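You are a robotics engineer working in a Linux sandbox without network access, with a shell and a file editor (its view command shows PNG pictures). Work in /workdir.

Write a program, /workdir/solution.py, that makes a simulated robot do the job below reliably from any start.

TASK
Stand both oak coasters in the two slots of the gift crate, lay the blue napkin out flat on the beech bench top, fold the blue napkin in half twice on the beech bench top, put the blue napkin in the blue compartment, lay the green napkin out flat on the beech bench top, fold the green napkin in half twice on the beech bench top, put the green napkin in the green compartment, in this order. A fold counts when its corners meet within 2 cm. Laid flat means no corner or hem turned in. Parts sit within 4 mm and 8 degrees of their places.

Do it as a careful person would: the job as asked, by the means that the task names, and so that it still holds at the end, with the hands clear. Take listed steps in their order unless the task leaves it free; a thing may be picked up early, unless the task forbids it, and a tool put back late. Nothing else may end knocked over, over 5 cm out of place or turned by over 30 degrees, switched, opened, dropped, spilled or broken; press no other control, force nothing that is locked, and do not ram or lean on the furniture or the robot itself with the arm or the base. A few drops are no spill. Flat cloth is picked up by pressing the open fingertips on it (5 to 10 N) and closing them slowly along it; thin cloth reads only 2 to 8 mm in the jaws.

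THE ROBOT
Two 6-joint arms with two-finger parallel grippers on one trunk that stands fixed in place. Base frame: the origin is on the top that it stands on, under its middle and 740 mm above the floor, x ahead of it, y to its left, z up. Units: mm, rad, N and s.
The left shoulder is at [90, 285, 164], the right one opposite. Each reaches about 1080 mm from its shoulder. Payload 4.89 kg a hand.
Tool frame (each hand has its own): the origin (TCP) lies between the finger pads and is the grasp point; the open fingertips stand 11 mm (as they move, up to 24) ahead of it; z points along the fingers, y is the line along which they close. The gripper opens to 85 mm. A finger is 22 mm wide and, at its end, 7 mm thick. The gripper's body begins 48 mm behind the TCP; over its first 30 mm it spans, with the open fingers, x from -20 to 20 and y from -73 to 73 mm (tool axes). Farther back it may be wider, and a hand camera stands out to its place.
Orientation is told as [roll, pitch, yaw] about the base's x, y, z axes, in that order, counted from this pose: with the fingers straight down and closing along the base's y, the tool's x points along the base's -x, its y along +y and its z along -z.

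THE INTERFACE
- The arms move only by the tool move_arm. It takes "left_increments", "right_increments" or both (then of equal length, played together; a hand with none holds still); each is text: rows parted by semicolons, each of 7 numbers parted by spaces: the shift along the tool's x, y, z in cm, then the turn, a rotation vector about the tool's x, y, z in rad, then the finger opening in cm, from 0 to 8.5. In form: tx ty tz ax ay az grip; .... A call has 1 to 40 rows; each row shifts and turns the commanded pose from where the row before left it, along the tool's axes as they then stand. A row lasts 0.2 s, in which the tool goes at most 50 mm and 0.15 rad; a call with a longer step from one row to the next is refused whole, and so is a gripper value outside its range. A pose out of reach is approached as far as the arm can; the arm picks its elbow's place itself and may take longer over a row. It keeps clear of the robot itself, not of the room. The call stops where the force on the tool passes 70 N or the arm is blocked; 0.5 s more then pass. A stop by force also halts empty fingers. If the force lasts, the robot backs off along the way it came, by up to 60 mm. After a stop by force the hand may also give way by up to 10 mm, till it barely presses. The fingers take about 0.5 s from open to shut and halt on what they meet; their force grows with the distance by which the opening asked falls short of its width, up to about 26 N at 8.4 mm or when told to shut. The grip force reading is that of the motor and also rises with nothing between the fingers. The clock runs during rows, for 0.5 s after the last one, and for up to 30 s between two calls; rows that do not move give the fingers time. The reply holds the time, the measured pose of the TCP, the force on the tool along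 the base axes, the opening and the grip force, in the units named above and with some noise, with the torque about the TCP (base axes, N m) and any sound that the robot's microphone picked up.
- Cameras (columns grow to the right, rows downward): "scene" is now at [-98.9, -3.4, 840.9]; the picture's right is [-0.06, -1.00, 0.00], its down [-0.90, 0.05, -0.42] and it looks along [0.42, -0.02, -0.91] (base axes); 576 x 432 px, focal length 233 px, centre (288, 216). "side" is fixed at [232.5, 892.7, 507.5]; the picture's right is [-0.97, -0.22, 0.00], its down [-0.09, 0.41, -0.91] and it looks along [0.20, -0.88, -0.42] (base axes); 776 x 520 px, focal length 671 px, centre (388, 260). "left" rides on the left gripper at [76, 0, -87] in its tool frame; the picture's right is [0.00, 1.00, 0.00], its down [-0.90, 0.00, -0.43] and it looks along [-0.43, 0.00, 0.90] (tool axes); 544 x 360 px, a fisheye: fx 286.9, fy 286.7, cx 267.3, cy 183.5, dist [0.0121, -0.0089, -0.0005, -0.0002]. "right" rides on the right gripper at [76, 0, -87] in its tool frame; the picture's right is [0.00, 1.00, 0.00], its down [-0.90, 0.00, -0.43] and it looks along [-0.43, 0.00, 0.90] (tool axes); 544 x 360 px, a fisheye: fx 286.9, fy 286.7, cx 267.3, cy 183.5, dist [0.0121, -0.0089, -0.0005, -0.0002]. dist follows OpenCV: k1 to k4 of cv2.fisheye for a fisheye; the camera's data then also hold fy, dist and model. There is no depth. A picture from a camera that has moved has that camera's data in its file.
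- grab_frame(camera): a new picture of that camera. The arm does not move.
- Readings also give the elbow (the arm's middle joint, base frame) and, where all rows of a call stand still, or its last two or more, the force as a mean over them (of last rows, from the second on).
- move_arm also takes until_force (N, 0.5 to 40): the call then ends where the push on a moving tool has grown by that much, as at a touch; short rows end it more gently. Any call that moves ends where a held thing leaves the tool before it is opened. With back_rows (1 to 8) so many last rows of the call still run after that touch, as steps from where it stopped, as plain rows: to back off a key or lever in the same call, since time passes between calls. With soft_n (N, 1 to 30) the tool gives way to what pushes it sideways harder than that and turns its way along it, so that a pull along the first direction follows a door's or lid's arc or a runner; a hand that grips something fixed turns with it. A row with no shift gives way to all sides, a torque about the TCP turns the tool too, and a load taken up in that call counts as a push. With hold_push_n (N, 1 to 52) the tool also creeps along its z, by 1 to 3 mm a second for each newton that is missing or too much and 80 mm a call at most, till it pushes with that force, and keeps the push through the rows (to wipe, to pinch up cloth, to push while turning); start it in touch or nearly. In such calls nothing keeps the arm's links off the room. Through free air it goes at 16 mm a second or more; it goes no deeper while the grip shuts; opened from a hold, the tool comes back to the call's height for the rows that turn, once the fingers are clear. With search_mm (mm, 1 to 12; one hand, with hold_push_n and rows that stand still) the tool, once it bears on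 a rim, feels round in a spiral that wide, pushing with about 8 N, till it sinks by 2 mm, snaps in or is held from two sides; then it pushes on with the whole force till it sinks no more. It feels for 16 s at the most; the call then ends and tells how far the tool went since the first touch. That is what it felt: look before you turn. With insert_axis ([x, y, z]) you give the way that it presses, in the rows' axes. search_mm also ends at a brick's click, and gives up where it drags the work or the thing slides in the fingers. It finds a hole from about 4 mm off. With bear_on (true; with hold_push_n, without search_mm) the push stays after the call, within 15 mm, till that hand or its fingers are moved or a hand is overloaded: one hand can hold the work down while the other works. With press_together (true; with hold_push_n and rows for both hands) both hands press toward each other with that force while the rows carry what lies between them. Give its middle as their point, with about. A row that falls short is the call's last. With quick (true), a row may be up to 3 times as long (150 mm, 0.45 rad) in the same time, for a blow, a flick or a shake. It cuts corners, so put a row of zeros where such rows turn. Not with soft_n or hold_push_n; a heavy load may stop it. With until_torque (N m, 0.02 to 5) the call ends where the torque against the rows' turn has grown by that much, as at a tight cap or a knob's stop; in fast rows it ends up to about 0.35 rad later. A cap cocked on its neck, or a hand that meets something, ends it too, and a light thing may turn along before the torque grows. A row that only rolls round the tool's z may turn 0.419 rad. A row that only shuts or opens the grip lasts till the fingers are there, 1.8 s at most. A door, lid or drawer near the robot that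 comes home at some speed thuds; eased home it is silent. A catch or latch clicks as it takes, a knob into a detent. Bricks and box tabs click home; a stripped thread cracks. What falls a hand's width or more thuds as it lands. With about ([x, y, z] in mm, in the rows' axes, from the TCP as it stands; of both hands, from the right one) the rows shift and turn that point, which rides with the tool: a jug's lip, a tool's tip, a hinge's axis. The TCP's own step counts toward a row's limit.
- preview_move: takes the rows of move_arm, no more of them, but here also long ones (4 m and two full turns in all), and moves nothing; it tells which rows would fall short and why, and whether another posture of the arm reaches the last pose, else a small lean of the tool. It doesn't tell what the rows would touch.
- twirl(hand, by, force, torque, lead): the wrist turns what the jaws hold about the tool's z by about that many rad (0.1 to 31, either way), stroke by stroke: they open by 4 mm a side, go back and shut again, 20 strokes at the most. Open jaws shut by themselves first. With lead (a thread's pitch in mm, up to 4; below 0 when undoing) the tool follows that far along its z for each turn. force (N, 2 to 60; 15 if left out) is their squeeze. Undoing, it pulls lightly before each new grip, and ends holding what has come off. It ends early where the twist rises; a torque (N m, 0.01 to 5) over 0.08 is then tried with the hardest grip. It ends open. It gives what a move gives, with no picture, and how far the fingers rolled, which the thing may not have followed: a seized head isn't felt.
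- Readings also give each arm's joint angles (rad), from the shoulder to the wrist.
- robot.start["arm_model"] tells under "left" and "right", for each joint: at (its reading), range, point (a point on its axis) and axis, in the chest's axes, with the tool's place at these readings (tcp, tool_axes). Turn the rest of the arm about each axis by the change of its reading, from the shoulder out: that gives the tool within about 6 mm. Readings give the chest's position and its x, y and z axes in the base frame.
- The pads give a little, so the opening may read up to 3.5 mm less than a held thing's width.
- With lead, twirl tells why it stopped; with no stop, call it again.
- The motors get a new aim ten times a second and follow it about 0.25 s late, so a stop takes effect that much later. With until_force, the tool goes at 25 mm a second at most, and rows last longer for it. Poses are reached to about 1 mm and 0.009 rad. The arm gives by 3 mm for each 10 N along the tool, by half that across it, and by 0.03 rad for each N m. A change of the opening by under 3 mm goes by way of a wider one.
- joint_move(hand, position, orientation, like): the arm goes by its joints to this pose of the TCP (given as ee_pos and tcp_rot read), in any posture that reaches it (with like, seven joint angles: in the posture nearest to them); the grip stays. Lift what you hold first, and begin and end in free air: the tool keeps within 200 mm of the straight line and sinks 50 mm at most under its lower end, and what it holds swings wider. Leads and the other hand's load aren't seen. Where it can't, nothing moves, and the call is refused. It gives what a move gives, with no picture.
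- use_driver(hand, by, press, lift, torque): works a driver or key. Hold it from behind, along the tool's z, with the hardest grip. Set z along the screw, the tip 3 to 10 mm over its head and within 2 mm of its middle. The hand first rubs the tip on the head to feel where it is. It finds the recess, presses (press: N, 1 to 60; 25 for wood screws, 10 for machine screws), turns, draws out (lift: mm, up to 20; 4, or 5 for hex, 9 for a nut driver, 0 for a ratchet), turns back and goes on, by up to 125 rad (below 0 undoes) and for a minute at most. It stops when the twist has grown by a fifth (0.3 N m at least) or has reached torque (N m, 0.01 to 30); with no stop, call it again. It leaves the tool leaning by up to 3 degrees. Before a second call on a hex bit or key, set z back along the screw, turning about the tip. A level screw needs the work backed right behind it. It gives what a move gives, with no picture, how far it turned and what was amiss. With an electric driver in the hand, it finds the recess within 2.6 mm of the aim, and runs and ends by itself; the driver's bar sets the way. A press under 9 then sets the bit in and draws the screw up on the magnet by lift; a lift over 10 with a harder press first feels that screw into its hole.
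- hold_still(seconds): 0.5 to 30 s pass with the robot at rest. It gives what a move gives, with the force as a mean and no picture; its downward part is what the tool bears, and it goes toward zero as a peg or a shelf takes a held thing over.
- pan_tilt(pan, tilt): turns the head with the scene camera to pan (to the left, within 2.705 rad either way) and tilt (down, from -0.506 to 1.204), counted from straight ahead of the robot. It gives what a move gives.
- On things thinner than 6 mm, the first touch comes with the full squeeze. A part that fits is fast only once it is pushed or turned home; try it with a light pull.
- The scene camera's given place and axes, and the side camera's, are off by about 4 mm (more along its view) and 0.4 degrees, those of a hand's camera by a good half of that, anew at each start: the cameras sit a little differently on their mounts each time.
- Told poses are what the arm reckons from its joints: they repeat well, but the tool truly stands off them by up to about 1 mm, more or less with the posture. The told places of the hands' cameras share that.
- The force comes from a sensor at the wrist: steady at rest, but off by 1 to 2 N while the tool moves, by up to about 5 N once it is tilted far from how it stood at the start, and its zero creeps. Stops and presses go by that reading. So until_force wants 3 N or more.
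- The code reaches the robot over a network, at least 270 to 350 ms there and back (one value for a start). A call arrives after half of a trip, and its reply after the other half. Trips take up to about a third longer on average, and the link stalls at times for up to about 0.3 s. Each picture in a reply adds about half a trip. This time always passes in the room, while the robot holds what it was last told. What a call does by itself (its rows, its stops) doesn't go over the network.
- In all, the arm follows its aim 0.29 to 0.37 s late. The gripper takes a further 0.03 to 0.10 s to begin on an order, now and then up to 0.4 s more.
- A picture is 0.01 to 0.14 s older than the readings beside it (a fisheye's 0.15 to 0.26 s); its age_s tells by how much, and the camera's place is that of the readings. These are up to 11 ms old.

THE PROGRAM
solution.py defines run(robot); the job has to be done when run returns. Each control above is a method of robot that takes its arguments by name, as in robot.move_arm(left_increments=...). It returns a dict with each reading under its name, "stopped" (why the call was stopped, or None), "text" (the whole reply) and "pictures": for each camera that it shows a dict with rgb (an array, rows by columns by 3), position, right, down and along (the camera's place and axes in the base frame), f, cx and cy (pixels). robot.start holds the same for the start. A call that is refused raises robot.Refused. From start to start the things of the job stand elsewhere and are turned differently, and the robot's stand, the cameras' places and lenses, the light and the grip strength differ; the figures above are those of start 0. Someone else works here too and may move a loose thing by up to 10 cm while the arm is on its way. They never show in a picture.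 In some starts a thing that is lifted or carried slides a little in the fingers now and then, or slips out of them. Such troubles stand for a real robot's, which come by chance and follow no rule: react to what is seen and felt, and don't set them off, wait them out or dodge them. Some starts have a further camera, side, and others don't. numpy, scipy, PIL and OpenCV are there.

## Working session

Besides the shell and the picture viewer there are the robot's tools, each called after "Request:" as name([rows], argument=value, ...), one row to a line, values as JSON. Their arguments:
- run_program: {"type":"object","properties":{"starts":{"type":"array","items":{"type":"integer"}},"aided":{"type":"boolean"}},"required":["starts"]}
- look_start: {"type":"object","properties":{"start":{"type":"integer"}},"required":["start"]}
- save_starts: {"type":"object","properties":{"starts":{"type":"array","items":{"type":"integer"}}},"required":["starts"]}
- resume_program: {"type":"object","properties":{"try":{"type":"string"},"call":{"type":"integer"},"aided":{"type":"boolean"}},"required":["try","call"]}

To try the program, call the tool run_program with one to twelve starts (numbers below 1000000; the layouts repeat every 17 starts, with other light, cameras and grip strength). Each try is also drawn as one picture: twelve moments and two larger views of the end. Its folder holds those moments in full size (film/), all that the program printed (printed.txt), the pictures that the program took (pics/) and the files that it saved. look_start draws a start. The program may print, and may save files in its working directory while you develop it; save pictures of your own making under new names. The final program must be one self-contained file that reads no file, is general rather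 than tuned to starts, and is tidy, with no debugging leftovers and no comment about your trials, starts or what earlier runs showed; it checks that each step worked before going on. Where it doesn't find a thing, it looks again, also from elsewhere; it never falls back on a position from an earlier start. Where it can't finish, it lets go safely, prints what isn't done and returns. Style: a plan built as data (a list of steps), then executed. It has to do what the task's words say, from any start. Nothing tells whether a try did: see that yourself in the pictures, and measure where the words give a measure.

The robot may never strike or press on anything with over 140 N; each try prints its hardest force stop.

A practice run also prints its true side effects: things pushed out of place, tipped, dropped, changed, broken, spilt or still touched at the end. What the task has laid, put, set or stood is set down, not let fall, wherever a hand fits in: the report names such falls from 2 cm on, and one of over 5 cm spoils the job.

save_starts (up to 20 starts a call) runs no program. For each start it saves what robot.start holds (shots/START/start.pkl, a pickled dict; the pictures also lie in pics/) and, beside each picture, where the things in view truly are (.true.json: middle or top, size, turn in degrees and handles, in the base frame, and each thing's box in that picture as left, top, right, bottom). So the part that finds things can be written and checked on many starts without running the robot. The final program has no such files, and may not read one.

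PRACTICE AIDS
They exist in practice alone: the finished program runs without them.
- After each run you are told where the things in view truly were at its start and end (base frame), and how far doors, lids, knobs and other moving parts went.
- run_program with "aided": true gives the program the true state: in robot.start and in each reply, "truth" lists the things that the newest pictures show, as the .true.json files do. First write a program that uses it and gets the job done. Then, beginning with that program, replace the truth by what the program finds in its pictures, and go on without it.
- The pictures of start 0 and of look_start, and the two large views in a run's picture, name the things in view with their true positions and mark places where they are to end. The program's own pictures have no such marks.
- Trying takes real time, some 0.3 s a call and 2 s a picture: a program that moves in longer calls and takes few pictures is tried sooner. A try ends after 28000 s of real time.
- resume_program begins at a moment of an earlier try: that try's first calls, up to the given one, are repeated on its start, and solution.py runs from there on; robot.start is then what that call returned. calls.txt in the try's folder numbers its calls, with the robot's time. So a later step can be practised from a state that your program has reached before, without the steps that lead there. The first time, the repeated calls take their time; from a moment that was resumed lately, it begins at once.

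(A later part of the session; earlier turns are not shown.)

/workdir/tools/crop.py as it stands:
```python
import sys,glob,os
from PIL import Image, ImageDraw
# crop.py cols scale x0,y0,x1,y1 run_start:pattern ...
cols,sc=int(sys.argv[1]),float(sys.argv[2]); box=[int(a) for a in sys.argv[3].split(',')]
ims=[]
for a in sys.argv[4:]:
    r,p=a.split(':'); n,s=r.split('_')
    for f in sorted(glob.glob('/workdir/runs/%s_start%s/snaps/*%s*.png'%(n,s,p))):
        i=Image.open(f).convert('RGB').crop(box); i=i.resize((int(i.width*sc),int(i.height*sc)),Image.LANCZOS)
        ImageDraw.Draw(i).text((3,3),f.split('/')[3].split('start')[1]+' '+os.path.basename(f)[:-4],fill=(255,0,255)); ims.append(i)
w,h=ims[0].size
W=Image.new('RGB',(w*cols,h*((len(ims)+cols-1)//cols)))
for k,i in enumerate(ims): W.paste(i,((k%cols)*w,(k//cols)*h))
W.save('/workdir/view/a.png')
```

Request:
run_program(starts=[72,73,74,75,76,77,78,79,80,81,82,83], aided=true)

```text
start 72: the program ran to its end; ended at 308 s after 117 calls; force stops 0; side effects: none; picture: runs/041_start72/film.png
truly, at the start (base frame, mm): oak coaster middle [464.0, 424.0, 53.0], turned -15.0 degrees; oak coaster middle [478.0, 478.0, 53.0], turned -15.0 degrees; blue napkin middle [455.0, -279.0, 21.0], its own corners [[453.0, -302.0, 1.0], [528.0, -297.0, 2.0], [520.0, -264.0, 9.0], [360.0, -245.0, 1.0]], 23% lying open; beech bench top top [325.0, -25.0, 0.0], turned -90.0 degrees; blue compartment top [475.0, -133.0, 6.0], turned 0.0 degrees; green napkin middle [470.0, 259.0, 15.0], its own corners [[475.0, 239.0, 1.0], [568.0, 271.0, 12.0], [528.0, 263.0, 48.0], [337.0, 266.0, 1.0]], 31% lying open; green compartment top [475.0, 83.0, 6.0], turned 0.0 degrees; light switch rocker middle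 [736.0, 300.0, 403.0], turned to 7.0 degrees (shut -7.0, open 7.0); coaster holder middle [471.0, 451.0, 12.0], turned -15.0 degrees; yellow t-shirt middle [271.0, 400.0, 33.0], its own corners (two of the hem, then the upper outer ends) [[306.0, 487.0, 2.0], [179.0, 386.0, 2.0], [253.0, 363.0, 1.0], [357.0, 439.0, 1.0]], the middle of its top edge [317.0, 329.0, 10.0], 21% lying open; plywood gift crate middle [475.0, -25.0, 18.0], turned 0.0 degrees
truly, at the end (base frame, mm): oak coaster middle [464.0, 424.0, 53.0], turned -15.0 degrees; oak coaster middle [478.0, 478.0, 53.0], turned -15.0 degrees; blue napkin middle [431.0, -141.0, 28.0], its own corners [[332.0, -152.0, 28.0], [410.0, -78.0, 7.0], [393.0, -83.0, 7.0], [384.0, -208.0, 28.0]], 26% lying open; beech bench top top [325.0, -25.0, 0.0], turned -90.0 degrees; blue compartment top [475.0, -133.0, 6.0], turned 0.0 degrees; green napkin middle [470.0, 259.0, 15.0], its own corners [[475.0, 239.0, 1.0], [568.0, 271.0, 12.0], [528.0, 263.0, 48.0], [337.0, 266.0, 1.0]], 31% lying open; green compartment top [475.0, 83.0, 6.0], turned 0.0 degrees; plywood gift crate middle [475.0, -25.0, 18.0], turned 0.0 degrees; red t-shirt middle [270.0, -451.0, 34.0], its own corners (two of the hem, then the upper outer ends) [[357.0, -486.0, 2.0], [258.0, -359.0, 2.0], [233.0, -434.0, 1.0], [309.0, -537.0, 1.0]], the middle of its top edge [200.0, -497.0, 10.0], 21% lying open; folded teal t-shirt middle [522.0, -516.0, 30.0], turned -90.0 degrees; folded teal t-shirt middle [525.0, -514.0, 10.0], turned -91.0 degrees
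truly, parts that move: light switch rocker turns from -7 (shut) to 7 (open) degrees: 7 at the start, 7 to 7 on the way, 7 at the end

start 73: the program ran to its end; ended at 306 s after 117 calls; force stops 0; side effects: none; picture: runs/041_start73/film.png
truly, at the start (base frame, mm): oak coaster middle [466.0, 464.0, 53.0], turned -16.0 degrees; oak coaster middle [481.0, 518.0, 53.0], turned -16.0 degrees; blue napkin middle [455.0, -229.0, 21.0], its own corners [[453.0, -252.0, 1.0], [528.0, -247.0, 2.0], [520.0, -214.0, 9.0], [360.0, -195.0, 1.0]], 23% lying open; beech bench top top [325.0, 25.0, 0.0], turned -90.0 degrees; blue compartment top [475.0, -83.0, 6.0], turned 0.0 degrees; green napkin middle [491.0, 287.0, 16.0], its own corners [[479.0, 252.0, 1.0], [568.0, 334.0, 1.0], [537.0, 300.0, 23.0], [394.0, 321.0, 1.0]], 29% lying open; green compartment top [475.0, 133.0, 6.0], turned 0.0 degrees; coaster holder middle [473.0, 491.0, 12.0], turned -16.0 degrees; light switch rocker middle [736.0, 350.0, 403.0], turned to 7.0 degrees (shut -7.0, open 7.0); yellow t-shirt middle [271.0, 450.0, 33.0], its own corners (two of the hem, then the upper outer ends) [[306.0, 537.0, 2.0], [179.0, 436.0, 2.0], [253.0, 413.0, 1.0], [357.0, 489.0, 1.0]], the middle of its top edge [317.0, 379.0, 10.0], 21% lying open; plywood gift crate middle [475.0, 25.0, 18.0], turned 0.0 degrees; door lever middle [772.0, 761.0, 281.0], turned to -0.0 degrees (shut 0.0, open 40.0)
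truly, at the end (base frame, mm): oak coaster middle [466.0, 464.0, 53.0], turned -16.0 degrees; oak coaster middle [481.0, 518.0, 53.0], turned -16.0 degrees; blue napkin middle [454.0, -90.0, 12.0], its own corners [[399.0, -35.0, 11.0], [406.0, -33.0, 13.0], [392.0, -28.0, 24.0], [392.0, -54.0, 34.0]], 26% lying open; beech bench top top [325.0, 25.0, 0.0], turned -90.0 degrees; blue compartment top [475.0, -83.0, 6.0], turned 0.0 degrees; green napkin middle [491.0, 287.0, 16.0], its own corners [[479.0, 252.0, 1.0], [568.0, 334.0, 1.0], [537.0, 300.0, 23.0], [394.0, 321.0, 1.0]], 29% lying open; green compartment top [475.0, 133.0, 6.0], turned 0.0 degrees; plywood gift crate middle [475.0, 25.0, 18.0], turned 0.0 degrees; red t-shirt middle [270.0, -401.0, 34.0], its own corners (two of the hem, then the upper outer ends) [[357.0, -436.0, 2.0], [258.0, -309.0, 2.0], [233.0, -384.0, 1.0], [309.0, -487.0, 1.0]], the middle of its top edge [200.0, -447.0, 10.0], 21% lying open; folded teal t-shirt middle [522.0, -466.0, 30.0], turned -90.0 degrees; folded teal t-shirt middle [525.0, -464.0, 10.0], turned -91.0 degrees
truly, parts that move: light switch rocker turns from -7 (shut) to 7 (open) degrees: 7 at the start, 7 to 7 on the way, 7 at the end; door lever turns from 0 (shut) to 40 (open) degrees: -0 at the start, -0 to -0 on the way, -0 at the end

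start 74: the program ran to its end; ended at 383 s after 142 calls; force stops 0; side effects: none; picture: runs/041_start74/film.png
truly, at the start (base frame, mm): oak coaster middle [492.0, 460.0, 53.0], turned 24.0 degrees; oak coaster middle [469.0, 512.0, 53.0], turned 24.0 degrees; blue napkin middle [455.0, -279.0, 21.0], its own corners [[453.0, -302.0, 1.0], [528.0, -297.0, 2.0], [520.0, -264.0, 9.0], [360.0, -245.0, 1.0]], 23% lying open; beech bench top top [325.0, -25.0, 0.0], turned -90.0 degrees; blue compartment top [475.0, -133.0, 6.0], turned 0.0 degrees; green napkin middle [494.0, 255.0, 18.0], its own corners [[499.0, 240.0, 1.0], [571.0, 270.0, 2.0], [562.0, 234.0, 27.0], [448.0, 218.0, 8.0]], 18% lying open; green compartment top [475.0, 83.0, 6.0], turned 0.0 degrees; plywood gift crate middle [475.0, -25.0, 18.0], turned 0.0 degrees
truly, at the end (base frame, mm): oak coaster middle [492.0, 460.0, 53.0], turned 24.0 degrees; oak coaster middle [469.0, 512.0, 53.0], turned 24.0 degrees; blue napkin middle [435.0, -141.0, 24.0], its own corners [[341.0, -140.0, 1.0], [359.0, -173.0, 20.0], [419.0, -85.0, 8.0], [398.0, -86.0, 11.0]], 31% lying open; beech bench top top [325.0, -25.0, 0.0], turned -90.0 degrees; blue compartment top [475.0, -133.0, 6.0], turned 0.0 degrees; green napkin middle [494.0, 255.0, 18.0], its own corners [[499.0, 240.0, 1.0], [571.0, 270.0, 2.0], [562.0, 234.0, 27.0], [448.0, 218.0, 8.0]], 18% lying open; green compartment top [475.0, 83.0, 6.0], turned 0.0 degrees; plywood gift crate middle [475.0, -25.0, 18.0], turned 0.0 degrees; red t-shirt middle [270.0, -451.0, 34.0], its own corners (two of the hem, then the upper outer ends) [[357.0, -486.0, 2.0], [258.0, -359.0, 2.0], [233.0, -434.0, 1.0], [309.0, -537.0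, 1.0]], the middle of its top edge [200.0, -497.0, 10.0], 21% lying open; folded teal t-shirt middle [522.0, -516.0, 30.0], turned -90.0 degrees; folded teal t-shirt middle [525.0, -514.0, 10.0], turned -91.0 degrees
truly, parts that move: light switch rocker turns from -7 (shut) to 7 (open) degrees: 7 at the start, 7 to 7 on the way, 7 at the end

start 75: the program ran to its end; ended at 386 s after 146 calls; force stops 0; side effects: none; picture: runs/041_start75/film.png
truly, at the start (base frame, mm): oak coaster middle [607.0, 344.0, 53.0], turned -2.0 degrees; oak coaster middle [609.0, 400.0, 53.0], turned -2.0 degrees; blue napkin middle [455.0, -279.0, 21.0], its own corners [[453.0, -302.0, 1.0], [528.0, -297.0, 2.0], [520.0, -264.0, 9.0], [360.0, -245.0, 1.0]], 23% lying open; beech bench top top [325.0, -25.0, 0.0], turned -90.0 degrees; blue compartment top [475.0, -133.0, 6.0], turned 0.0 degrees; green napkin middle [478.0, 249.0, 13.0], its own corners [[502.0, 227.0, 1.0], [565.0, 269.0, 11.0], [560.0, 286.0, 4.0], [340.0, 278.0, 1.0]], 39% lying open; green compartment top [475.0, 83.0, 6.0], turned 0.0 degrees; light switch rocker middle [736.0, 300.0, 403.0], turned to 7.0 degrees (shut -7.0, open 7.0); plywood gift crate middle [475.0, -25.0, 18.0], turned 0.0 degrees; coaster holder middle [608.0, 372.0, 12.0], turned -2.0 degrees; yellow t-shirt middle [271.0, 400.0, 33.0], its own corners (two of the hem, then the upper outer ends) [[306.0, 487.0, 2.0], [179.0, 386.0, 2.0], [253.0, 363.0, 1.0], [357.0, 439.0, 1.0]], the middle of its top edge [317.0, 329.0, 10.0], 21% lying open
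truly, at the end (base frame, mm): oak coaster middle [607.0, 344.0, 53.0], turned -2.0 degrees; oak coaster middle [609.0, 400.0, 53.0], turned -2.0 degrees; blue napkin middle [430.0, -118.0, 23.0], its own corners [[353.0, -101.0, 7.0], [418.0, -57.0, 11.0], [400.0, -50.0, 18.0], [334.0, -148.0, 1.0]], 29% lying open; beech bench top top [325.0, -25.0, 0.0], turned -90.0 degrees; blue compartment top [475.0, -133.0, 6.0], turned 0.0 degrees; green napkin middle [478.0, 249.0, 13.0], its own corners [[502.0, 227.0, 1.0], [565.0, 269.0, 11.0], [560.0, 286.0, 4.0], [340.0, 278.0, 1.0]], 39% lying open; green compartment top [475.0, 83.0, 6.0], turned 0.0 degrees; plywood gift crate middle [475.0, -25.0, 18.0], turned 0.0 degrees; red t-shirt middle [270.0, -451.0, 34.0], its own corners (two of the hem, then the upper outer ends) [[357.0, -486.0, 2.0], [258.0, -359.0, 2.0], [233.0, -434.0, 1.0], [309.0, -537.0, 1.0]], the middle of its top edge [200.0, -497.0, 10.0], 21% lying open; folded teal t-shirt middle [522.0, -516.0, 30.0], turned -90.0 degrees; folded teal t-shirt middle [525.0, -514.0, 10.0], turned -91.0 degrees
truly, parts that move: light switch rocker turns from -7 (shut) to 7 (open) degrees: 7 at the start, 7 to 7 on the way, 7 at the end

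start 76: the program ran to its end; ended at 330 s after 121 calls; force stops 0; side effects: none; picture: runs/041_start76/film.png
truly, at the start (base frame, mm): oak coaster middle [510.0, 307.0, 53.0], turned 0.0 degrees; oak coaster middle [510.0, 363.0, 53.0], turned 0.0 degrees; blue napkin middle [455.0, -378.0, 21.0], its own corners [[453.0, -402.0, 1.0], [529.0, -397.0, 2.0], [520.0, -364.0, 9.0], [360.0, -345.0, 1.0]], 23% lying open; beech bench top top [325.0, -125.0, 0.0], turned -90.0 degrees; blue compartment top [475.0, -233.0, 6.0], turned 0.0 degrees; green napkin middle [479.0, 170.0, 22.0], its own corners [[479.0, 156.0, 2.0], [544.0, 190.0, 21.0], [539.0, 153.0, 41.0], [401.0, 160.0, 3.0]], 17% lying open; green compartment top [475.0, -17.0, 6.0], turned 0.0 degrees; light switch rocker middle [735.0, 200.0, 403.0], turned to 7.0 degrees (shut -7.0, open 7.0); folded teal t-shirt middle [522.0, -616.0, 30.0], turned -89.0 degrees; folded teal t-shirt middle [525.0, -614.0, 10.0], turned -91.0 degrees; coaster holder middle [510.0, 335.0, 12.0], turned 0.0 degrees; yellow t-shirt middle [270.0, 300.0, 33.0], its own corners (two of the hem, then the upper outer ends) [[306.0, 387.0, 2.0], [179.0, 286.0, 2.0], [253.0, 263.0, 1.0], [357.0, 339.0, 1.0]], the middle of its top edge [317.0, 230.0, 10.0], 21% lying open; plywood gift crate middle [475.0, -125.0, 18.0], turned 0.0 degrees
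truly, at the end (base frame, mm): oak coaster middle [510.0, 307.0, 53.0], turned 0.0 degrees; oak coaster middle [510.0, 363.0, 53.0], turned 0.0 degrees; blue napkin middle [417.0, -222.0, 23.0], its own corners [[409.0, -226.0, 62.0], [455.0, -198.0, 8.0], [351.0, -119.0, 18.0], [306.0, -209.0, 4.0]], 40% lying open; beech bench top top [325.0, -125.0, 0.0], turned -90.0 degrees; blue compartment top [463.0, -223.0, 6.0], turned 5.0 degrees; green napkin middle [479.0, 170.0, 22.0], its own corners [[479.0, 156.0, 2.0], [544.0, 191.0, 21.0], [539.0, 153.0, 41.0], [401.0, 160.0, 3.0]], 17% lying open; green compartment top [444.0, -7.0, 6.0], turned 5.0 degrees; plywood gift crate middle [454.0, -115.0, 18.0], turned 5.0 degrees; red t-shirt middle [270.0, -551.0, 34.0], its own corners (two of the hem, then the upper outer ends) [[357.0, -586.0, 2.0], [258.0, -459.0, 2.0], [233.0, -534.0, 1.0], [309.0, -637.0, 1.0]], the middle of its top edge [200.0, -597.0, 10.0], 21% lying open; folded teal t-shirt middle [522.0, -616.0, 30.0], turned -89.0 degrees; folded teal t-shirt middle [525.0, -614.0, 10.0], turned -91.0 degrees
truly, parts that move: light switch rocker turns from -7 (shut) to 7 (open) degrees: 7 at the start, 7 to 7 on the way, 7 at the end

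start 77: the program ran to its end; ended at 328 s after 124 calls; force stops 0; side effects: none; picture: runs/041_start77/film.png
truly, at the start (base frame, mm): oak coaster middle [468.0, 382.0, 53.0], turned -5.0 degrees; oak coaster middle [473.0, 438.0, 53.0], turned -5.0 degrees; blue napkin middle [455.0, -279.0, 21.0], its own corners [[453.0, -302.0, 1.0], [528.0, -297.0, 2.0], [520.0, -264.0, 9.0], [360.0, -245.0, 1.0]], 23% lying open; beech bench top top [325.0, -25.0, 0.0], turned -90.0 degrees; blue compartment top [475.0, -133.0, 6.0], turned 0.0 degrees; green napkin middle [489.0, 275.0, 16.0], its own corners [[471.0, 253.0, 10.0], [571.0, 287.0, 3.0], [556.0, 305.0, 6.0], [357.0, 273.0, 2.0]], 31% lying open; green compartment top [475.0, 83.0, 6.0], turned 0.0 degrees; plywood gift crate middle [475.0, -25.0, 18.0], turned 0.0 degrees; folded teal t-shirt middle [522.0, -516.0, 30.0], turned -90.0 degrees; folded teal t-shirt middle [525.0, -514.0, 10.0], turned -91.0 degrees; red t-shirt middle [270.0, -451.0, 34.0], its own corners (two of the hem, then the upper outer ends) [[357.0, -486.0, 2.0], [258.0, -359.0, 2.0], [233.0, -434.0, 1.0], [309.0, -537.0, 1.0]], the middle of its top edge [200.0, -497.0, 10.0], 21% lying open
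truly, at the end (base frame, mm): oak coaster middle [468.0, 382.0, 53.0], turned -5.0 degrees; oak coaster middle [473.0, 438.0, 53.0], turned -5.0 degrees; blue napkin middle [458.0, -139.0, 12.0], its own corners [[416.0, -86.0, 7.0], [410.0, -80.0, 10.0], [392.0, -66.0, 32.0], [441.0, -110.0, 13.0]], 26% lying open; beech bench top top [325.0, -25.0, 0.0], turned -90.0 degrees; blue compartment top [475.0, -133.0, 6.0], turned 0.0 degrees; green napkin middle [489.0, 275.0, 16.0], its own corners [[471.0, 253.0, 10.0], [571.0, 287.0, 3.0], [556.0, 305.0, 6.0], [357.0, 273.0, 2.0]], 31% lying open; green compartment top [475.0, 83.0, 6.0], turned 0.0 degrees; plywood gift crate middle [475.0, -25.0, 18.0], turned 0.0 degrees; red t-shirt middle [270.0, -451.0, 34.0], its own corners (two of the hem, then the upper outer ends) [[357.0, -486.0, 2.0], [258.0, -359.0, 2.0], [233.0, -434.0, 1.0], [309.0, -537.0, 1.0]], the middle of its top edge [200.0, -497.0, 10.0], 21% lying open; folded teal t-shirt middle [522.0, -516.0, 30.0], turned -90.0 degrees; folded teal t-shirt middle [525.0, -514.0, 10.0], turned -91.0 degrees
truly, parts that move: light switch rocker turns from -7 (shut) to 7 (open) degrees: 7 at the start, 7 to 7 on the way, 7 at the end

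start 78: the program ran to its end; ended at 386 s after 145 calls; force stops 0; side effects: none; picture: runs/041_start78/film.png
truly, at the start (base frame, mm): oak coaster middle [592.0, 317.0, 53.0], turned -8.0 degrees; oak coaster middle [599.0, 372.0, 53.0], turned -8.0 degrees; blue napkin middle [455.0, -378.0, 21.0], its own corners [[453.0, -402.0, 1.0], [529.0, -397.0, 2.0], [520.0, -364.0, 9.0], [360.0, -345.0, 1.0]], 23% lying open; beech bench top top [325.0, -125.0, 0.0], turned -90.0 degrees; blue compartment top [475.0, -233.0, 6.0], turned 0.0 degrees; green napkin middle [494.0, 186.0, 22.0], its own corners [[496.0, 163.0, 4.0], [579.0, 159.0, 1.0], [552.0, 153.0, 52.0], [403.0, 256.0, 1.0]], 22% lying open; green compartment top [475.0, -17.0, 6.0], turned 0.0 degrees; light switch rocker middle [735.0, 200.0, 403.0], turned to 7.0 degrees (shut -7.0, open 7.0); coaster holder middle [596.0, 345.0, 12.0], turned -8.0 degrees; plywood gift crate middle [475.0, -125.0, 18.0], turned 0.0 degrees; yellow t-shirt middle [270.0, 300.0, 33.0], its own corners (two of the hem, then the upper outer ends) [[306.0, 387.0, 2.0], [179.0, 286.0, 2.0], [253.0, 263.0, 1.0], [357.0, 339.0, 1.0]], the middle of its top edge [317.0, 230.0, 10.0], 21% lying open; folded teal t-shirt middle [522.0, -616.0, 30.0], turned -89.0 degrees
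truly, at the end (base frame, mm): oak coaster middle [592.0, 317.0, 53.0], turned -8.0 degrees; oak coaster middle [599.0, 372.0, 53.0], turned -8.0 degrees; blue napkin middle [455.0, -378.0, 21.0], its own corners [[453.0, -402.0, 1.0], [529.0, -397.0, 2.0], [520.0, -364.0, 9.0], [360.0, -345.0, 1.0]], 23% lying open; beech bench top top [325.0, -125.0, 0.0], turned -90.0 degrees; blue compartment top [475.0, -233.0, 6.0], turned 0.0 degrees; green napkin middle [436.0, -19.0, 24.0], its own corners [[344.0, -17.0, 30.0], [410.0, 42.0, 8.0], [400.0, 43.0, 7.0], [347.0, -27.0, 19.0]], 28% lying open; green compartment top [475.0, -17.0, 6.0], turned 0.0 degrees; plywood gift crate middle [475.0, -125.0, 18.0], turned 0.0 degrees; red t-shirt middle [270.0, -551.0, 34.0], its own corners (two of the hem, then the upper outer ends) [[357.0, -586.0, 2.0], [258.0, -459.0, 2.0], [233.0, -534.0, 1.0], [309.0, -637.0, 1.0]], the middle of its top edge [200.0, -597.0, 10.0], 21% lying open; folded teal t-shirt middle [522.0, -616.0, 30.0], turned -89.0 degrees; folded teal t-shirt middle [525.0, -614.0, 10.0], turned -91.0 degrees
truly, parts that move: light switch rocker turns from -7 (shut) to 7 (open) degrees: 7 at the start, 7 to 7 on the way, 7 at the end

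start 79: the program ran to its end; ended at 321 s after 120 calls; force stops 0; side effects: none; picture: runs/041_start79/film.png
truly, at the start (base frame, mm): oak coaster middle [536.0, 483.0, 53.0], turned -30.0 degrees; oak coaster middle [564.0, 531.0, 53.0], turned -30.0 degrees; blue napkin middle [455.0, -229.0, 21.0], its own corners [[453.0, -252.0, 1.0], [528.0, -247.0, 2.0], [520.0, -214.0, 9.0], [360.0, -195.0, 1.0]], 23% lying open; beech bench top top [325.0, 25.0, 0.0], turned -90.0 degrees; blue compartment top [475.0, -83.0, 6.0], turned 0.0 degrees; green napkin middle [494.0, 305.0, 18.0], its own corners [[484.0, 291.0, 1.0], [560.0, 274.0, 1.0], [576.0, 318.0, 4.0], [365.0, 326.0, 1.0]], 29% lying open; green compartment top [475.0, 133.0, 6.0], turned 0.0 degrees; light switch rocker middle [736.0, 350.0, 403.0], turned to 7.0 degrees (shut -7.0, open 7.0); coaster holder middle [550.0, 507.0, 12.0], turned -30.0 degrees; plywood gift crate middle [475.0, 25.0, 18.0], turned 0.0 degrees; yellow t-shirt middle [271.0, 450.0, 33.0], its own corners (two of the hem, then the upper outer ends) [[306.0, 537.0, 2.0], [179.0, 436.0, 2.0], [253.0, 413.0, 1.0], [357.0, 489.0, 1.0]], the middle of its top edge [317.0, 379.0, 10.0], 21% lying open; folded teal t-shirt middle [522.0, -466.0, 30.0], turned -90.0 degrees; folded teal t-shirt middle [525.0, -464.0, 10.0], turned -91.0 degrees
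truly, at the end (base frame, mm): oak coaster middle [536.0, 483.0, 53.0], turned -30.0 degrees; oak coaster middle [564.0, 531.0, 53.0], turned -30.0 degrees; blue napkin middle [455.0, -229.0, 21.0], its own corners [[453.0, -252.0, 1.0], [528.0, -247.0, 2.0], [520.0, -214.0, 9.0], [360.0, -195.0, 1.0]], 23% lying open; beech bench top top [325.0, 25.0, 0.0], turned -90.0 degrees; blue compartment top [475.0, -83.0, 6.0], turned 0.0 degrees; green napkin middle [458.0, 138.0, 12.0], its own corners [[418.0, 209.0, 10.0], [401.0, 208.0, 7.0], [392.0, 187.0, 30.0], [413.0, 201.0, 9.0]], 26% lying open; green compartment top [475.0, 133.0, 6.0], turned 0.0 degrees; plywood gift crate middle [475.0, 25.0, 18.0], turned 0.0 degrees; red t-shirt middle [270.0, -401.0, 34.0], its own corners (two of the hem, then the upper outer ends) [[357.0, -436.0, 2.0], [258.0, -309.0, 2.0], [233.0, -384.0, 1.0], [309.0, -487.0, 1.0]], the middle of its top edge [200.0, -447.0, 10.0], 21% lying open; folded teal t-shirt middle [522.0, -466.0, 30.0], turned -90.0 degrees; folded teal t-shirt middle [525.0, -464.0, 10.0], turned -91.0 degrees
truly, parts that move: light switch rocker turns from -7 (shut) to 7 (open) degrees: 7 at the start, 7 to 7 on the way, 7 at the end

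start 80: the program ran to its end; ended at 294 s after 115 calls; force stops 0; side effects: none; picture: runs/041_start80/film.png
truly, at the start (base frame, mm): oak coaster middle [457.0, 336.0, 53.0], turned 4.0 degrees; oak coaster middle [453.0, 392.0, 53.0], turned 4.0 degrees; blue napkin middle [455.0, -378.0, 21.0], its own corners [[453.0, -402.0, 1.0], [529.0, -397.0, 2.0], [520.0, -364.0, 9.0], [360.0, -345.0, 1.0]], 23% lying open; beech bench top top [325.0, -125.0, 0.0], turned -90.0 degrees; blue compartment top [475.0, -233.0, 6.0], turned 0.0 degrees; green napkin middle [457.0, 177.0, 19.0], its own corners [[486.0, 166.0, 1.0], [541.0, 153.0, 20.0], [522.0, 159.0, 40.0], [357.0, 216.0, 1.0]], 20% lying open; green compartment top [475.0, -17.0, 6.0], turned 0.0 degrees; coaster holder middle [455.0, 364.0, 12.0], turned 4.0 degrees; folded teal t-shirt middle [522.0, -616.0, 30.0], turned -89.0 degrees; plywood gift crate middle [475.0, -125.0, 18.0], turned 0.0 degrees; folded teal t-shirt middle [525.0, -614.0, 10.0], turned -91.0 degrees; yellow t-shirt middle [270.0, 300.0, 33.0], its own corners (two of the hem, then the upper outer ends) [[306.0, 387.0, 2.0], [179.0, 286.0, 2.0], [253.0, 263.0, 1.0], [357.0, 339.0, 1.0]], the middle of its top edge [317.0, 230.0, 10.0], 21% lying open
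truly, at the end (base frame, mm): oak coaster middle [457.0, 336.0, 53.0], turned 4.0 degrees; oak coaster middle [453.0, 392.0, 53.0], turned 4.0 degrees; blue napkin middle [455.0, -378.0, 21.0], its own corners [[453.0, -402.0, 1.0], [529.0, -397.0, 2.0], [520.0, -364.0, 9.0], [360.0, -345.0, 1.0]], 23% lying open; beech bench top top [325.0, -125.0, 0.0], turned -90.0 degrees; blue compartment top [475.0, -233.0, 6.0], turned 0.0 degrees; green napkin middle [452.0, -16.0, 11.0], its own corners [[413.0, 49.0, 13.0], [392.0, 26.0, 33.0], [392.0, 41.0, 28.0], [392.0, 43.0, 25.0]], 26% lying open; green compartment top [475.0, -17.0, 6.0], turned 0.0 degrees; plywood gift crate middle [475.0, -125.0, 18.0], turned 0.0 degrees; red t-shirt middle [270.0, -551.0, 34.0], its own corners (two of the hem, then the upper outer ends) [[357.0, -586.0, 2.0], [258.0, -459.0, 2.0], [233.0, -534.0, 1.0], [309.0, -637.0, 1.0]], the middle of its top edge [200.0, -597.0, 10.0], 21% lying open; folded teal t-shirt middle [522.0, -616.0, 30.0], turned -89.0 degrees; folded teal t-shirt middle [525.0, -614.0, 10.0], turned -91.0 degrees
truly, parts that move: light switch rocker turns from -7 (shut) to 7 (open) degrees: 7 at the start, 7 to 7 on the way, 7 at the end

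start 81: the program ran to its end; ended at 336 s after 128 calls; force stops 0; side effects: none; picture: runs/041_start81/film.png
truly, at the start (base frame, mm): oak coaster middle [596.0, 324.0, 53.0], turned 32.0 degrees; oak coaster middle [567.0, 371.0, 53.0], turned 32.0 degrees; blue napkin middle [455.0, -378.0, 21.0], its own corners [[453.0, -402.0, 1.0], [529.0, -397.0, 2.0], [520.0, -364.0, 9.0], [360.0, -345.0, 1.0]], 23% lying open; beech bench top top [325.0, -125.0, 0.0], turned -90.0 degrees; blue compartment top [475.0, -233.0, 6.0], turned 0.0 degrees; green napkin middle [484.0, 157.0, 19.0], its own corners [[474.0, 151.0, 1.0], [578.0, 165.0, 2.0], [533.0, 169.0, 29.0], [357.0, 148.0, 1.0]], 24% lying open; green compartment top [475.0, -17.0, 6.0], turned 0.0 degrees; light switch rocker middle [735.0, 200.0, 403.0], turned to 7.0 degrees (shut -7.0, open 7.0); coaster holder middle [582.0, 347.0, 12.0], turned 32.0 degrees; plywood gift crate middle [475.0, -125.0, 18.0], turned 0.0 degrees; yellow t-shirt middle [270.0, 300.0, 33.0], its own corners (two of the hem, then the upper outer ends) [[306.0, 387.0, 2.0], [179.0, 286.0, 2.0], [253.0, 263.0, 1.0], [357.0, 339.0, 1.0]], the middle of its top edge [317.0, 230.0, 10.0], 21% lying open; folded teal t-shirt middle [522.0, -616.0, 30.0], turned -89.0 degrees; folded teal t-shirt middle [525.0, -614.0, 10.0], turned -91.0 degrees
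truly, at the end (base frame, mm): oak coaster middle [596.0, 324.0, 53.0], turned 32.0 degrees; oak coaster middle [567.0, 371.0, 53.0], turned 32.0 degrees; blue napkin middle [455.0, -378.0, 21.0], its own corners [[453.0, -402.0, 1.0], [529.0, -397.0, 2.0], [520.0, -364.0, 9.0], [360.0, -345.0, 1.0]], 23% lying open; beech bench top top [325.0, -125.0, 0.0], turned -90.0 degrees; blue compartment top [475.0, -233.0, 6.0], turned 0.0 degrees; green napkin middle [459.0, -18.0, 11.0], its own corners [[412.0, 48.0, 9.0], [392.0, 45.0, 16.0], [392.0, 27.0, 28.0], [415.0, 44.0, 8.0]], 27% lying open; green compartment top [475.0, -17.0, 6.0], turned 0.0 degrees; plywood gift crate middle [475.0, -125.0, 18.0], turned 0.0 degrees; red t-shirt middle [270.0, -551.0, 34.0], its own corners (two of the hem, then the upper outer ends) [[357.0, -586.0, 2.0], [258.0, -459.0, 2.0], [233.0, -534.0, 1.0], [309.0, -637.0, 1.0]], the middle of its top edge [200.0, -597.0, 10.0], 21% lying open; folded teal t-shirt middle [522.0, -616.0, 30.0], turned -89.0 degrees; folded teal t-shirt middle [525.0, -614.0, 10.0], turned -91.0 degrees
truly, parts that move: light switch rocker turns from -7 (shut) to 7 (open) degrees: 7 at the start, 7 to 7 on the way, 7 at the end

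start 82: the program ran to its end; ended at 316 s after 117 calls; force stops 0; side effects: none; picture: runs/041_start82/film.png
truly, at the start (base frame, mm): oak coaster middle [501.0, 441.0, 53.0], turned -13.0 degrees; oak coaster middle [514.0, 496.0, 53.0], turned -13.0 degrees; blue napkin middle [455.0, -279.0, 21.0], its own corners [[453.0, -302.0, 1.0], [528.0, -297.0, 2.0], [520.0, -264.0, 9.0], [360.0, -245.0, 1.0]], 23% lying open; beech bench top top [325.0, -25.0, 0.0], turned -90.0 degrees; blue compartment top [475.0, -133.0, 6.0], turned 0.0 degrees; green napkin middle [502.0, 255.0, 17.0], its own corners [[501.0, 241.0, 1.0], [591.0, 247.0, 1.0], [552.0, 258.0, 30.0], [377.0, 274.0, 1.0]], 21% lying open; green compartment top [475.0, 83.0, 6.0], turned 0.0 degrees; light switch rocker middle [736.0, 300.0, 403.0], turned to 7.0 degrees (shut -7.0, open 7.0); coaster holder middle [508.0, 469.0, 12.0], turned -13.0 degrees; plywood gift crate middle [475.0, -25.0, 18.0], turned 0.0 degrees; yellow t-shirt middle [271.0, 400.0, 33.0], its own corners (two of the hem, then the upper outer ends) [[306.0, 487.0, 2.0], [179.0, 386.0, 2.0], [253.0, 363.0, 1.0], [357.0, 439.0, 1.0]], the middle of its top edge [317.0, 329.0, 10.0], 21% lying open; door lever middle [772.0, 711.0, 281.0], turned to -0.0 degrees (shut 0.0, open 40.0)
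truly, at the end (base frame, mm): oak coaster middle [501.0, 441.0, 53.0], turned -13.0 degrees; oak coaster middle [514.0, 496.0, 53.0], turned -13.0 degrees; blue napkin middle [455.0, -279.0, 21.0], its own corners [[453.0, -302.0, 1.0], [528.0, -297.0, 2.0], [520.0, -264.0, 9.0], [360.0, -245.0, 1.0]], 23% lying open; beech bench top top [325.0, -25.0, 0.0], turned -90.0 degrees; blue compartment top [475.0, -133.0, 6.0], turned 0.0 degrees; green napkin middle [466.0, 89.0, 14.0], its own corners [[392.0, 141.0, 36.0], [522.0, 115.0, 20.0], [432.0, 155.0, 9.0], [410.0, 167.0, 14.0]], 28% lying open; green compartment top [475.0, 83.0, 6.0], turned 0.0 degrees; plywood gift crate middle [475.0, -25.0, 18.0], turned 0.0 degrees; red t-shirt middle [270.0, -451.0, 34.0], its own corners (two of the hem, then the upper outer ends) [[357.0, -486.0, 2.0], [258.0, -359.0, 2.0], [233.0, -434.0, 1.0], [309.0, -537.0, 1.0]], the middle of its top edge [200.0, -497.0, 10.0], 21% lying open; folded teal t-shirt middle [522.0, -516.0, 30.0], turned -90.0 degrees; folded teal t-shirt middle [525.0, -514.0, 10.0], turned -91.0 degrees
truly, parts that move: light switch rocker turns from -7 (shut) to 7 (open) degrees: 7 at the start, 7 to 7 on the way, 7 at the end; door lever turns from 0 (shut) to 40 (open) degrees: -0 at the start, -0 to -0 on the way, -0 at the end

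start 83: the program ran to its end; ended at 420 s after 154 calls; force stops 0; side effects: none; picture: runs/041_start83/film.png
truly, at the start (base frame, mm): oak coaster middle [435.0, 515.0, 53.0], turned 6.0 degrees; oak coaster middle [429.0, 571.0, 53.0], turned 6.0 degrees; blue napkin middle [455.0, -229.0, 21.0], its own corners [[453.0, -252.0, 1.0], [528.0, -247.0, 2.0], [520.0, -214.0, 9.0], [360.0, -195.0, 1.0]], 23% lying open; beech bench top top [325.0, 25.0, 0.0], turned -90.0 degrees; blue compartment top [475.0, -83.0, 6.0], turned 0.0 degrees; green napkin middle [485.0, 292.0, 19.0], its own corners [[486.0, 286.0, 1.0], [585.0, 287.0, 3.0], [528.0, 288.0, 51.0], [377.0, 304.0, 1.0]], 20% lying open; green compartment top [475.0, 133.0, 6.0], turned 0.0 degrees; plywood gift crate middle [475.0, 25.0, 18.0], turned 0.0 degrees; coaster holder middle [432.0, 543.0, 12.0], turned 6.0 degrees; yellow t-shirt middle [271.0, 450.0, 33.0], its own corners (two of the hem, then the upper outer ends) [[306.0, 537.0, 2.0], [179.0, 436.0, 2.0], [253.0, 413.0, 1.0], [357.0, 489.0, 1.0]], the middle of its top edge [317.0, 379.0, 10.0], 21% lying open; light switch rocker middle [736.0, 350.0, 403.0], turned to 7.0 degrees (shut -7.0, open 7.0); door lever middle [772.0, 761.0, 281.0], turned to -0.0 degrees (shut 0.0, open 40.0)
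truly, at the end (base frame, mm): oak coaster middle [435.0, 515.0, 53.0], turned 6.0 degrees; oak coaster middle [429.0, 571.0, 53.0], turned 6.0 degrees; blue napkin middle [455.0, -229.0, 21.0], its own corners [[453.0, -252.0, 1.0], [528.0, -247.0, 2.0], [520.0, -214.0, 9.0], [360.0, -195.0, 1.0]], 23% lying open; beech bench top top [325.0, 25.0, 0.0], turned -90.0 degrees; blue compartment top [475.0, -83.0, 6.0], turned 0.0 degrees; green napkin middle [425.0, 134.0, 23.0], its own corners [[415.0, 207.0, 13.0], [340.0, 159.0, 39.0], [320.0, 68.0, 1.0], [392.0, 196.0, 12.0]], 34% lying open; green compartment top [475.0, 133.0, 6.0], turned 0.0 degrees; plywood gift crate middle [475.0, 25.0, 18.0], turned 0.0 degrees; red t-shirt middle [270.0, -401.0, 34.0], its own corners (two of the hem, then the upper outer ends) [[357.0, -436.0, 2.0], [258.0, -309.0, 2.0], [233.0, -384.0, 1.0], [309.0, -487.0, 1.0]], the middle of its top edge [200.0, -447.0, 10.0], 21% lying open; folded teal t-shirt middle [522.0, -466.0, 30.0], turned -90.0 degrees; folded teal t-shirt middle [525.0, -464.0, 10.0], turned -91.0 degrees
truly, parts that move: light switch rocker turns from -7 (shut) to 7 (open) degrees: 7 at the start, 7 to 7 on the way, 7 at the end; door lever turns from 0 (shut) to 40 (open) degrees: -0 at the start, -0 to -0 on the way, -0 at the end
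```

```bash
cd /workdir && for s in 72 73 74 75 76 77 78 79 80 81 82 83; do echo "== $s $(grep ^VAR runs/041_start$s/log.txt | cut -c5-)"; grep -E "^(T (halved|gripped|half laid|landed|quartered)|TROUBLE|ASTRAY|CRASH|free end)" runs/041_start$s/log.txt | cut -c1-110 | sed 's/^T //'; done
```

```text
== 72 blue {}
halved [[92,86,1],[91,90,6],[346,57,1],[342,55,2]] gap 257 open 85.0 85.0
gripped [[131,84,0],[128,86,2],[340,57,1],[336,55,2]] gap 214 open 8.4 4.9
half laid [[301,54,56],[297,59,59],[147,9,1],[173,51,2]] gap 170 open 8.4 2.4
free end [178.7  51.1] -16.4 2.7 deg
landed [[222,38,2],[219,44,2],[150,14,1],[182,53,1]] gap 76 open 8.4 2.4
quartered [[213,41,2],[201,48,2],[142,14,1],[173,52,1]] gap 76 open 84.0 83.6
== 73 blue {'offset': 8.0, 'side': 16, 'bite': 38.0, 'scoop': 0.1}
halved [[103,74,1],[95,66,1],[354,68,4],[351,70,4]] gap 259 open 85.1 84.8
gripped [[141,76,0],[130,67,0],[353,69,4],[349,72,3]] gap 223 open 9.0 2.9
half laid [[304,58,70],[295,51,63],[150,38,1],[164,56,1]] gap 170 open 2.9 2.9
free end [152.8  56. ] -1.4 -2.1 deg
landed [[204,54,10],[195,48,4],[149,38,1],[164,56,1]] gap 58 open 2.9 2.9
quartered [[183,54,9],[184,46,2],[146,45,1],[163,61,1]] gap 39 open 83.5 83.2
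== 74 blue {'open2': 52.0, 'bite': 24.0, 'scoop': 0.2}
halved [[92,71,1],[91,71,3],[349,69,1],[347,71,2]] gap 258 open 85.2 85.2
gripped [[140,70,1],[138,71,2],[344,73,1],[342,74,2]] gap 206 open 8.1 2.8
half laid [[279,40,30],[293,57,51],[152,8,5],[192,59,3]] gap 156 open 7.8 2.8
free end [165.2  29.9] 3.8 28.3 deg
landed [[254,25,2],[238,35,2],[152,8,5],[192,59,5]] gap 103 open 2.5 2.8
quartered [[252,16,3],[233,27,3],[143,14,4],[190,60,4]] gap 109 open 85.2 83.1
== 75 blue {'bite': 32.0, 'toward': 15.0, 'scoop': 0.05}
halved [[158,88,1],[160,97,4],[385,4,1],[385,13,39]] gap 243 open 85.1 85.1
gripped [[195,77,0],[197,86,3],[385,4,1],[385,16,31]] gap 205 open 5.1 4.0
half laid [[301,51,52],[300,61,61],[147,8,1],[168,45,4]] gap 173 open 4.5 2.9
free end [170.6  42.8] -15.5 4.7 deg
landed [[209,27,2],[211,37,5],[151,17,1],[182,49,2]] gap 63 open 4.5 2.9
quartered [[203,27,2],[176,39,4],[149,20,3],[180,50,1]] gap 54 open 84.0 83.5
== 76 blue {'offset': 8.0, 'side': 16}
halved [[98,77,1],[102,79,5],[354,57,1],[359,55,2]] gap 262 open 85.2 85.2
gripped [[131,72,0],[138,76,3],[350,61,1],[356,58,2]] gap 225 open 8.7 1.9
half laid [[269,-19,2],[299,58,57],[141,-40,5],[170,55,1]] gap 193 open 8.7 1.9
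free end [424.1 140.2] -57.7 20.6 deg
landed [[386,58,47],[461,105,5],[279,43,7],[317,135,1]] gap 192 open 1.9 1.9
quartered [[350,67,56],[390,112,22],[267,37,6],[297,137,1]] gap 145 open 83.7 83.7
== 77 blue {'open2': 52.0, 'bite': 38.0, 'scoop': 0.1}
halved [[85,74,1],[89,77,6],[339,55,1],[345,58,2]] gap 260 open 85.1 85.1
gripped [[126,74,1],[135,73,3],[334,56,1],[340,59,2]] gap 215 open 8.2 2.6
half laid [[300,36,23],[297,58,58],[146,-2,1],[169,55,1]] gap 172 open 8.2 2.6
free end [180.8  55.2] -23.7 1.8 deg
landed [[256,9,2],[228,39,2],[147,4,1],[184,58,1]] gap 109 open 8.2 2.6
quartered [[247,8,2],[184,52,4],[136,18,1],[180,64,1]] gap 111 open 84.8 85.1
== 78 green {'bite': 24.0, 'scoop': 0.2}
halved [[119,51,12],[123,57,7],[357,80,7],[368,82,11]] gap 251 open 85.2 85.2
gripped [[142,54,5],[156,59,1],[352,76,7],[363,77,11]] gap 222 open 5.9 2.5
half laid [[286,50,56],[298,53,61],[157,23,14],[164,55,1]] gap 152 open 2.5 2.5
free end [159.6  56.3] -5.9 1.0 deg
landed [[192,44,7],[204,45,6],[156,24,13],[167,56,1]] gap 53 open 2.5 2.5
quartered [[162,44,14],[171,51,4],[144,23,6],[159,54,1]] gap 39 open 83.7 83.7
== 79 green {'hem_tip': 40, 'offset': 8.0, 'side': 16, 'bite': 32.0, 'toward': 15.0, 'scoop': 0.05}
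halved [[122,76,1],[112,78,1],[374,61,1],[368,66,10]] gap 263 open 85.1 84.8
gripped [[155,74,0],[152,75,1],[373,62,1],[367,68,9]] gap 221 open 4.0 2.3
half laid [[300,57,56],[296,59,59],[147,31,1],[171,62,1]] gap 165 open 2.9 2.3
free end [159.3  60.6] 0.3 -2.5 deg
landed [[201,59,2],[200,61,3],[146,31,1],[170,62,1]] gap 62 open 2.9 2.3
quartered [[179,54,2],[167,58,2],[142,30,1],[167,61,1]] gap 44 open 83.2 83.5
== 80 green {'inset': 30, 'open2': 52.0}
halved [[84,59,1],[88,50,7],[339,74,1],[339,77,4]] gap 256 open 84.8 85.2
gripped [[129,63,1],[137,56,1],[336,77,1],[335,80,4]] gap 207 open 2.8 8.5
half laid [[295,51,50],[295,50,65],[171,55,1],[183,64,1]] gap 140 open 2.8 8.0
free end [170.4  65. ] 0.2 -4.1 deg
landed [[215,59,4],[224,56,6],[168,54,1],[180,64,1]] gap 56 open 2.8 8.0
quartered [[178,60,2],[176,62,4],[150,57,1],[162,66,1]] gap 28 open 84.5 84.5
== 81 green {'hem_tip': 40, 'ear_lean': 0.04, 'bite': 38.0, 'scoop': 0.1}
halved [[88,61,2],[85,60,5],[342,73,1],[340,78,5]] gap 257 open 85.2 85.2
gripped [[124,64,0],[123,62,1],[340,76,1],[339,80,4]] gap 217 open 2.8 2.8
half laid [[299,57,60],[293,57,66],[148,35,2],[168,64,1]] gap 163 open 2.8 2.8
free end [155.1  63.1] -0.7 -2.0 deg
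landed [[197,60,3],[194,59,7],[148,35,1],[168,64,1]] gap 55 open 2.8 2.8
quartered [[169,60,2],[156,63,2],[142,35,1],[162,64,1]] gap 37 open 83.2 83.2
== 82 green {'ear_lean': 0.04, 'offset': 8.0, 'side': 16, 'bite': 24.0, 'scoop': 0.2}
halved [[87,64,1],[85,51,1],[345,77,2],[340,78,2]] gap 261 open 85.2 85.2
gripped [[121,67,1],[121,55,1],[341,79,1],[336,79,2]] gap 221 open 8.8 2.5
half laid [[292,31,16],[296,44,58],[144,-31,4],[170,31,5]] gap 178 open 8.8 2.5
free end [191.8  31.5] -30.1 7.1 deg
landed [[281,-33,14],[225,7,3],[143,-8,9],[196,36,6]] gap 140 open 8.8 2.5
quartered [[269,-29,13],[189,17,2],[127,-10,1],[167,35,10]] gap 144 open 84.5 84.0
== 83 green {'hem_tip': 28, 'open2': 52.0, 'bite': 32.0, 'toward': 15.0, 'scoop': 0.05}
ASTRAY left [ 139.8 -176.5   49.5] [ 141.6 -175.6  151.6] t: 201.3
ASTRAY left [ 139.8 -176.5   28.5] [ 142.  -175.7  147.5] t: 202.5
TROUBLE row 1 steps farther than a row can; nothing moved
ASTRAY left [ 139.5 -176.7   49.5] [ 140.2 -175.9  155.9] t: 217.0
ASTRAY left [ 139.5 -176.7   28.5] [ 140.4 -175.9  151.8] t: 218.3
TROUBLE row 1 steps farther than a row can; nothing moved
ASTRAY left [ 139.5 -176.3   49.5] [ 140.6 -175.8  153.7] t: 232.5
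ASTRAY left [ 139.5 -176.3   28.5] [ 140.5 -175.4  150.7] t: 233.8
TROUBLE row 1 steps farther than a row can; nothing moved
halved [[98,69,1],[103,69,11],[353,68,3],[356,71,4]] gap 258 open 85.1 85.1
gripped [[137,66,1],[152,73,1],[351,72,3],[354,75,4]] gap 217 open 2.3 2.3
half laid [[295,52,47],[295,58,65],[166,20,1],[192,52,1]] gap 149 open 2.3 2.3
free end [173.8  40.8] -1.7 10.6 deg
landed [[218,33,3],[225,41,9],[167,22,1],[194,53,1]] gap 62 open 2.3 2.3
quartered [[194,35,3],[190,41,4],[157,25,1],[188,53,1]] gap 42 open 84.8 84.5
```

```bash
cd /workdir && for s in 72 73 75 78 79 80 81 83; do echo "== $s"; grep -E "^(T (raised|hanging|regripped|carried))" runs/041_start$s/log.txt | cut -c1-110 | sed 's/^T //'; done; python3 tools/crop.py 4 0.85 0,0,544,360 041_79:gripped 041_79:raised 041_79:freeend 041_79:landed 041_81:gripped 041_81:raised 041_81:freeend 041_81:landed 041_72:gripped 041_72:raised 041_72:freeend 041_72:landed
```

```text
== 72
raised [[164,78,94],[160,82,97],[315,66,1],[311,63,2]] gap 183 open 8.4 2.4
hanging [[110,53,215],[107,57,218],[109,10,9],[121,43,27]] gap 214 open 8.4 2.4
regripped [[194,38,2],[184,43,2],[127,2,1],[157,47,1]] gap 76 open 84.0 8.8
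carried [[182,23,1],[178,33,22],[148,-17,2],[226,37,10]] gap 95 open 84.0 8.4
== 73
raised [[171,77,106],[162,70,100],[325,76,4],[321,79,3]] gap 189 open 2.9 2.9
hanging [[114,57,228],[105,51,221],[114,38,14],[130,54,26]] gap 215 open 2.6 2.9
regripped [[160,50,7],[155,45,3],[118,39,1],[134,54,1]] gap 44 open 83.5 1.9
carried [[178,36,25],[169,36,30],[163,21,1],[185,43,5]] gap 33 open 83.5 1.9
== 75
raised [[229,70,90],[232,78,98],[373,32,1],[372,27,5]] gap 177 open 4.5 2.9
hanging [[111,51,212],[109,61,222],[106,4,11],[118,33,27]] gap 219 open 4.5 2.9
regripped [[197,30,2],[175,43,3],[143,24,2],[176,54,1]] gap 54 open 84.0 7.7
carried [[210,30,1],[224,57,35],[171,32,6],[235,46,11]] gap 66 open 84.0 6.7
== 78
raised [[171,54,94],[183,57,99],[322,76,7],[334,79,11]] gap 185 open 2.5 2.5
hanging [[97,50,218],[109,52,222],[121,31,27],[133,48,23]] gap 200 open 2.5 2.5
regripped [[152,45,14],[162,52,5],[134,24,6],[150,55,1]] gap 40 open 1.6 83.7
carried [[173,35,10],[183,46,11],[160,12,6],[204,49,8]] gap 58 open 1.6 83.7
== 79
raised [[184,74,95],[182,75,97],[341,65,1],[335,70,10]] gap 186 open 2.9 2.3
hanging [[109,56,217],[107,57,219],[112,30,15],[116,49,31]] gap 206 open 2.9 2.3
regripped [[169,53,2],[161,58,2],[131,28,1],[156,60,1]] gap 45 open 5.6 83.5
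carried [[175,66,34],[157,83,55],[164,51,1],[198,71,16]] gap 63 open 3.2 83.5
== 80
raised [[157,61,88],[158,59,102],[299,85,1],[298,88,4]] gap 175 open 2.8 8.0
hanging [[105,53,209],[105,51,224],[121,59,39],[128,61,42]] gap 186 open 2.8 8.0
regripped [[164,63,4],[171,67,6],[136,62,1],[148,71,1]] gap 36 open 6.0 84.5
carried [[172,48,2],[182,64,27],[171,56,1],[183,60,1]] gap 31 open 2.0 84.5
== 81
raised [[154,66,97],[149,65,102],[307,75,1],[306,79,4]] gap 188 open 2.8 2.8
hanging [[108,58,218],[102,57,224],[106,29,13],[115,46,26]] gap 213 open 2.8 2.8
regripped [[155,62,2],[149,63,2],[123,36,1],[144,66,1]] gap 41 open 7.5 83.2
carried [[176,57,38],[175,61,35],[178,38,4],[217,39,7]] gap 55 open 2.5 83.2
== 83
raised [[172,67,84],[172,74,102],[311,74,3],[311,78,4]] gap 171 open 2.3 2.3
hanging [[103,53,206],[104,59,224],[112,16,33],[120,43,39]] gap 196 open 2.3 2.3
regripped [[185,41,5],[182,48,7],[147,32,1],[179,59,1]] gap 42 open 1.7 84.5
carried [[211,20,1],[217,56,32],[184,22,1],[247,42,13]] gap 67 open 1.7 84.5
```

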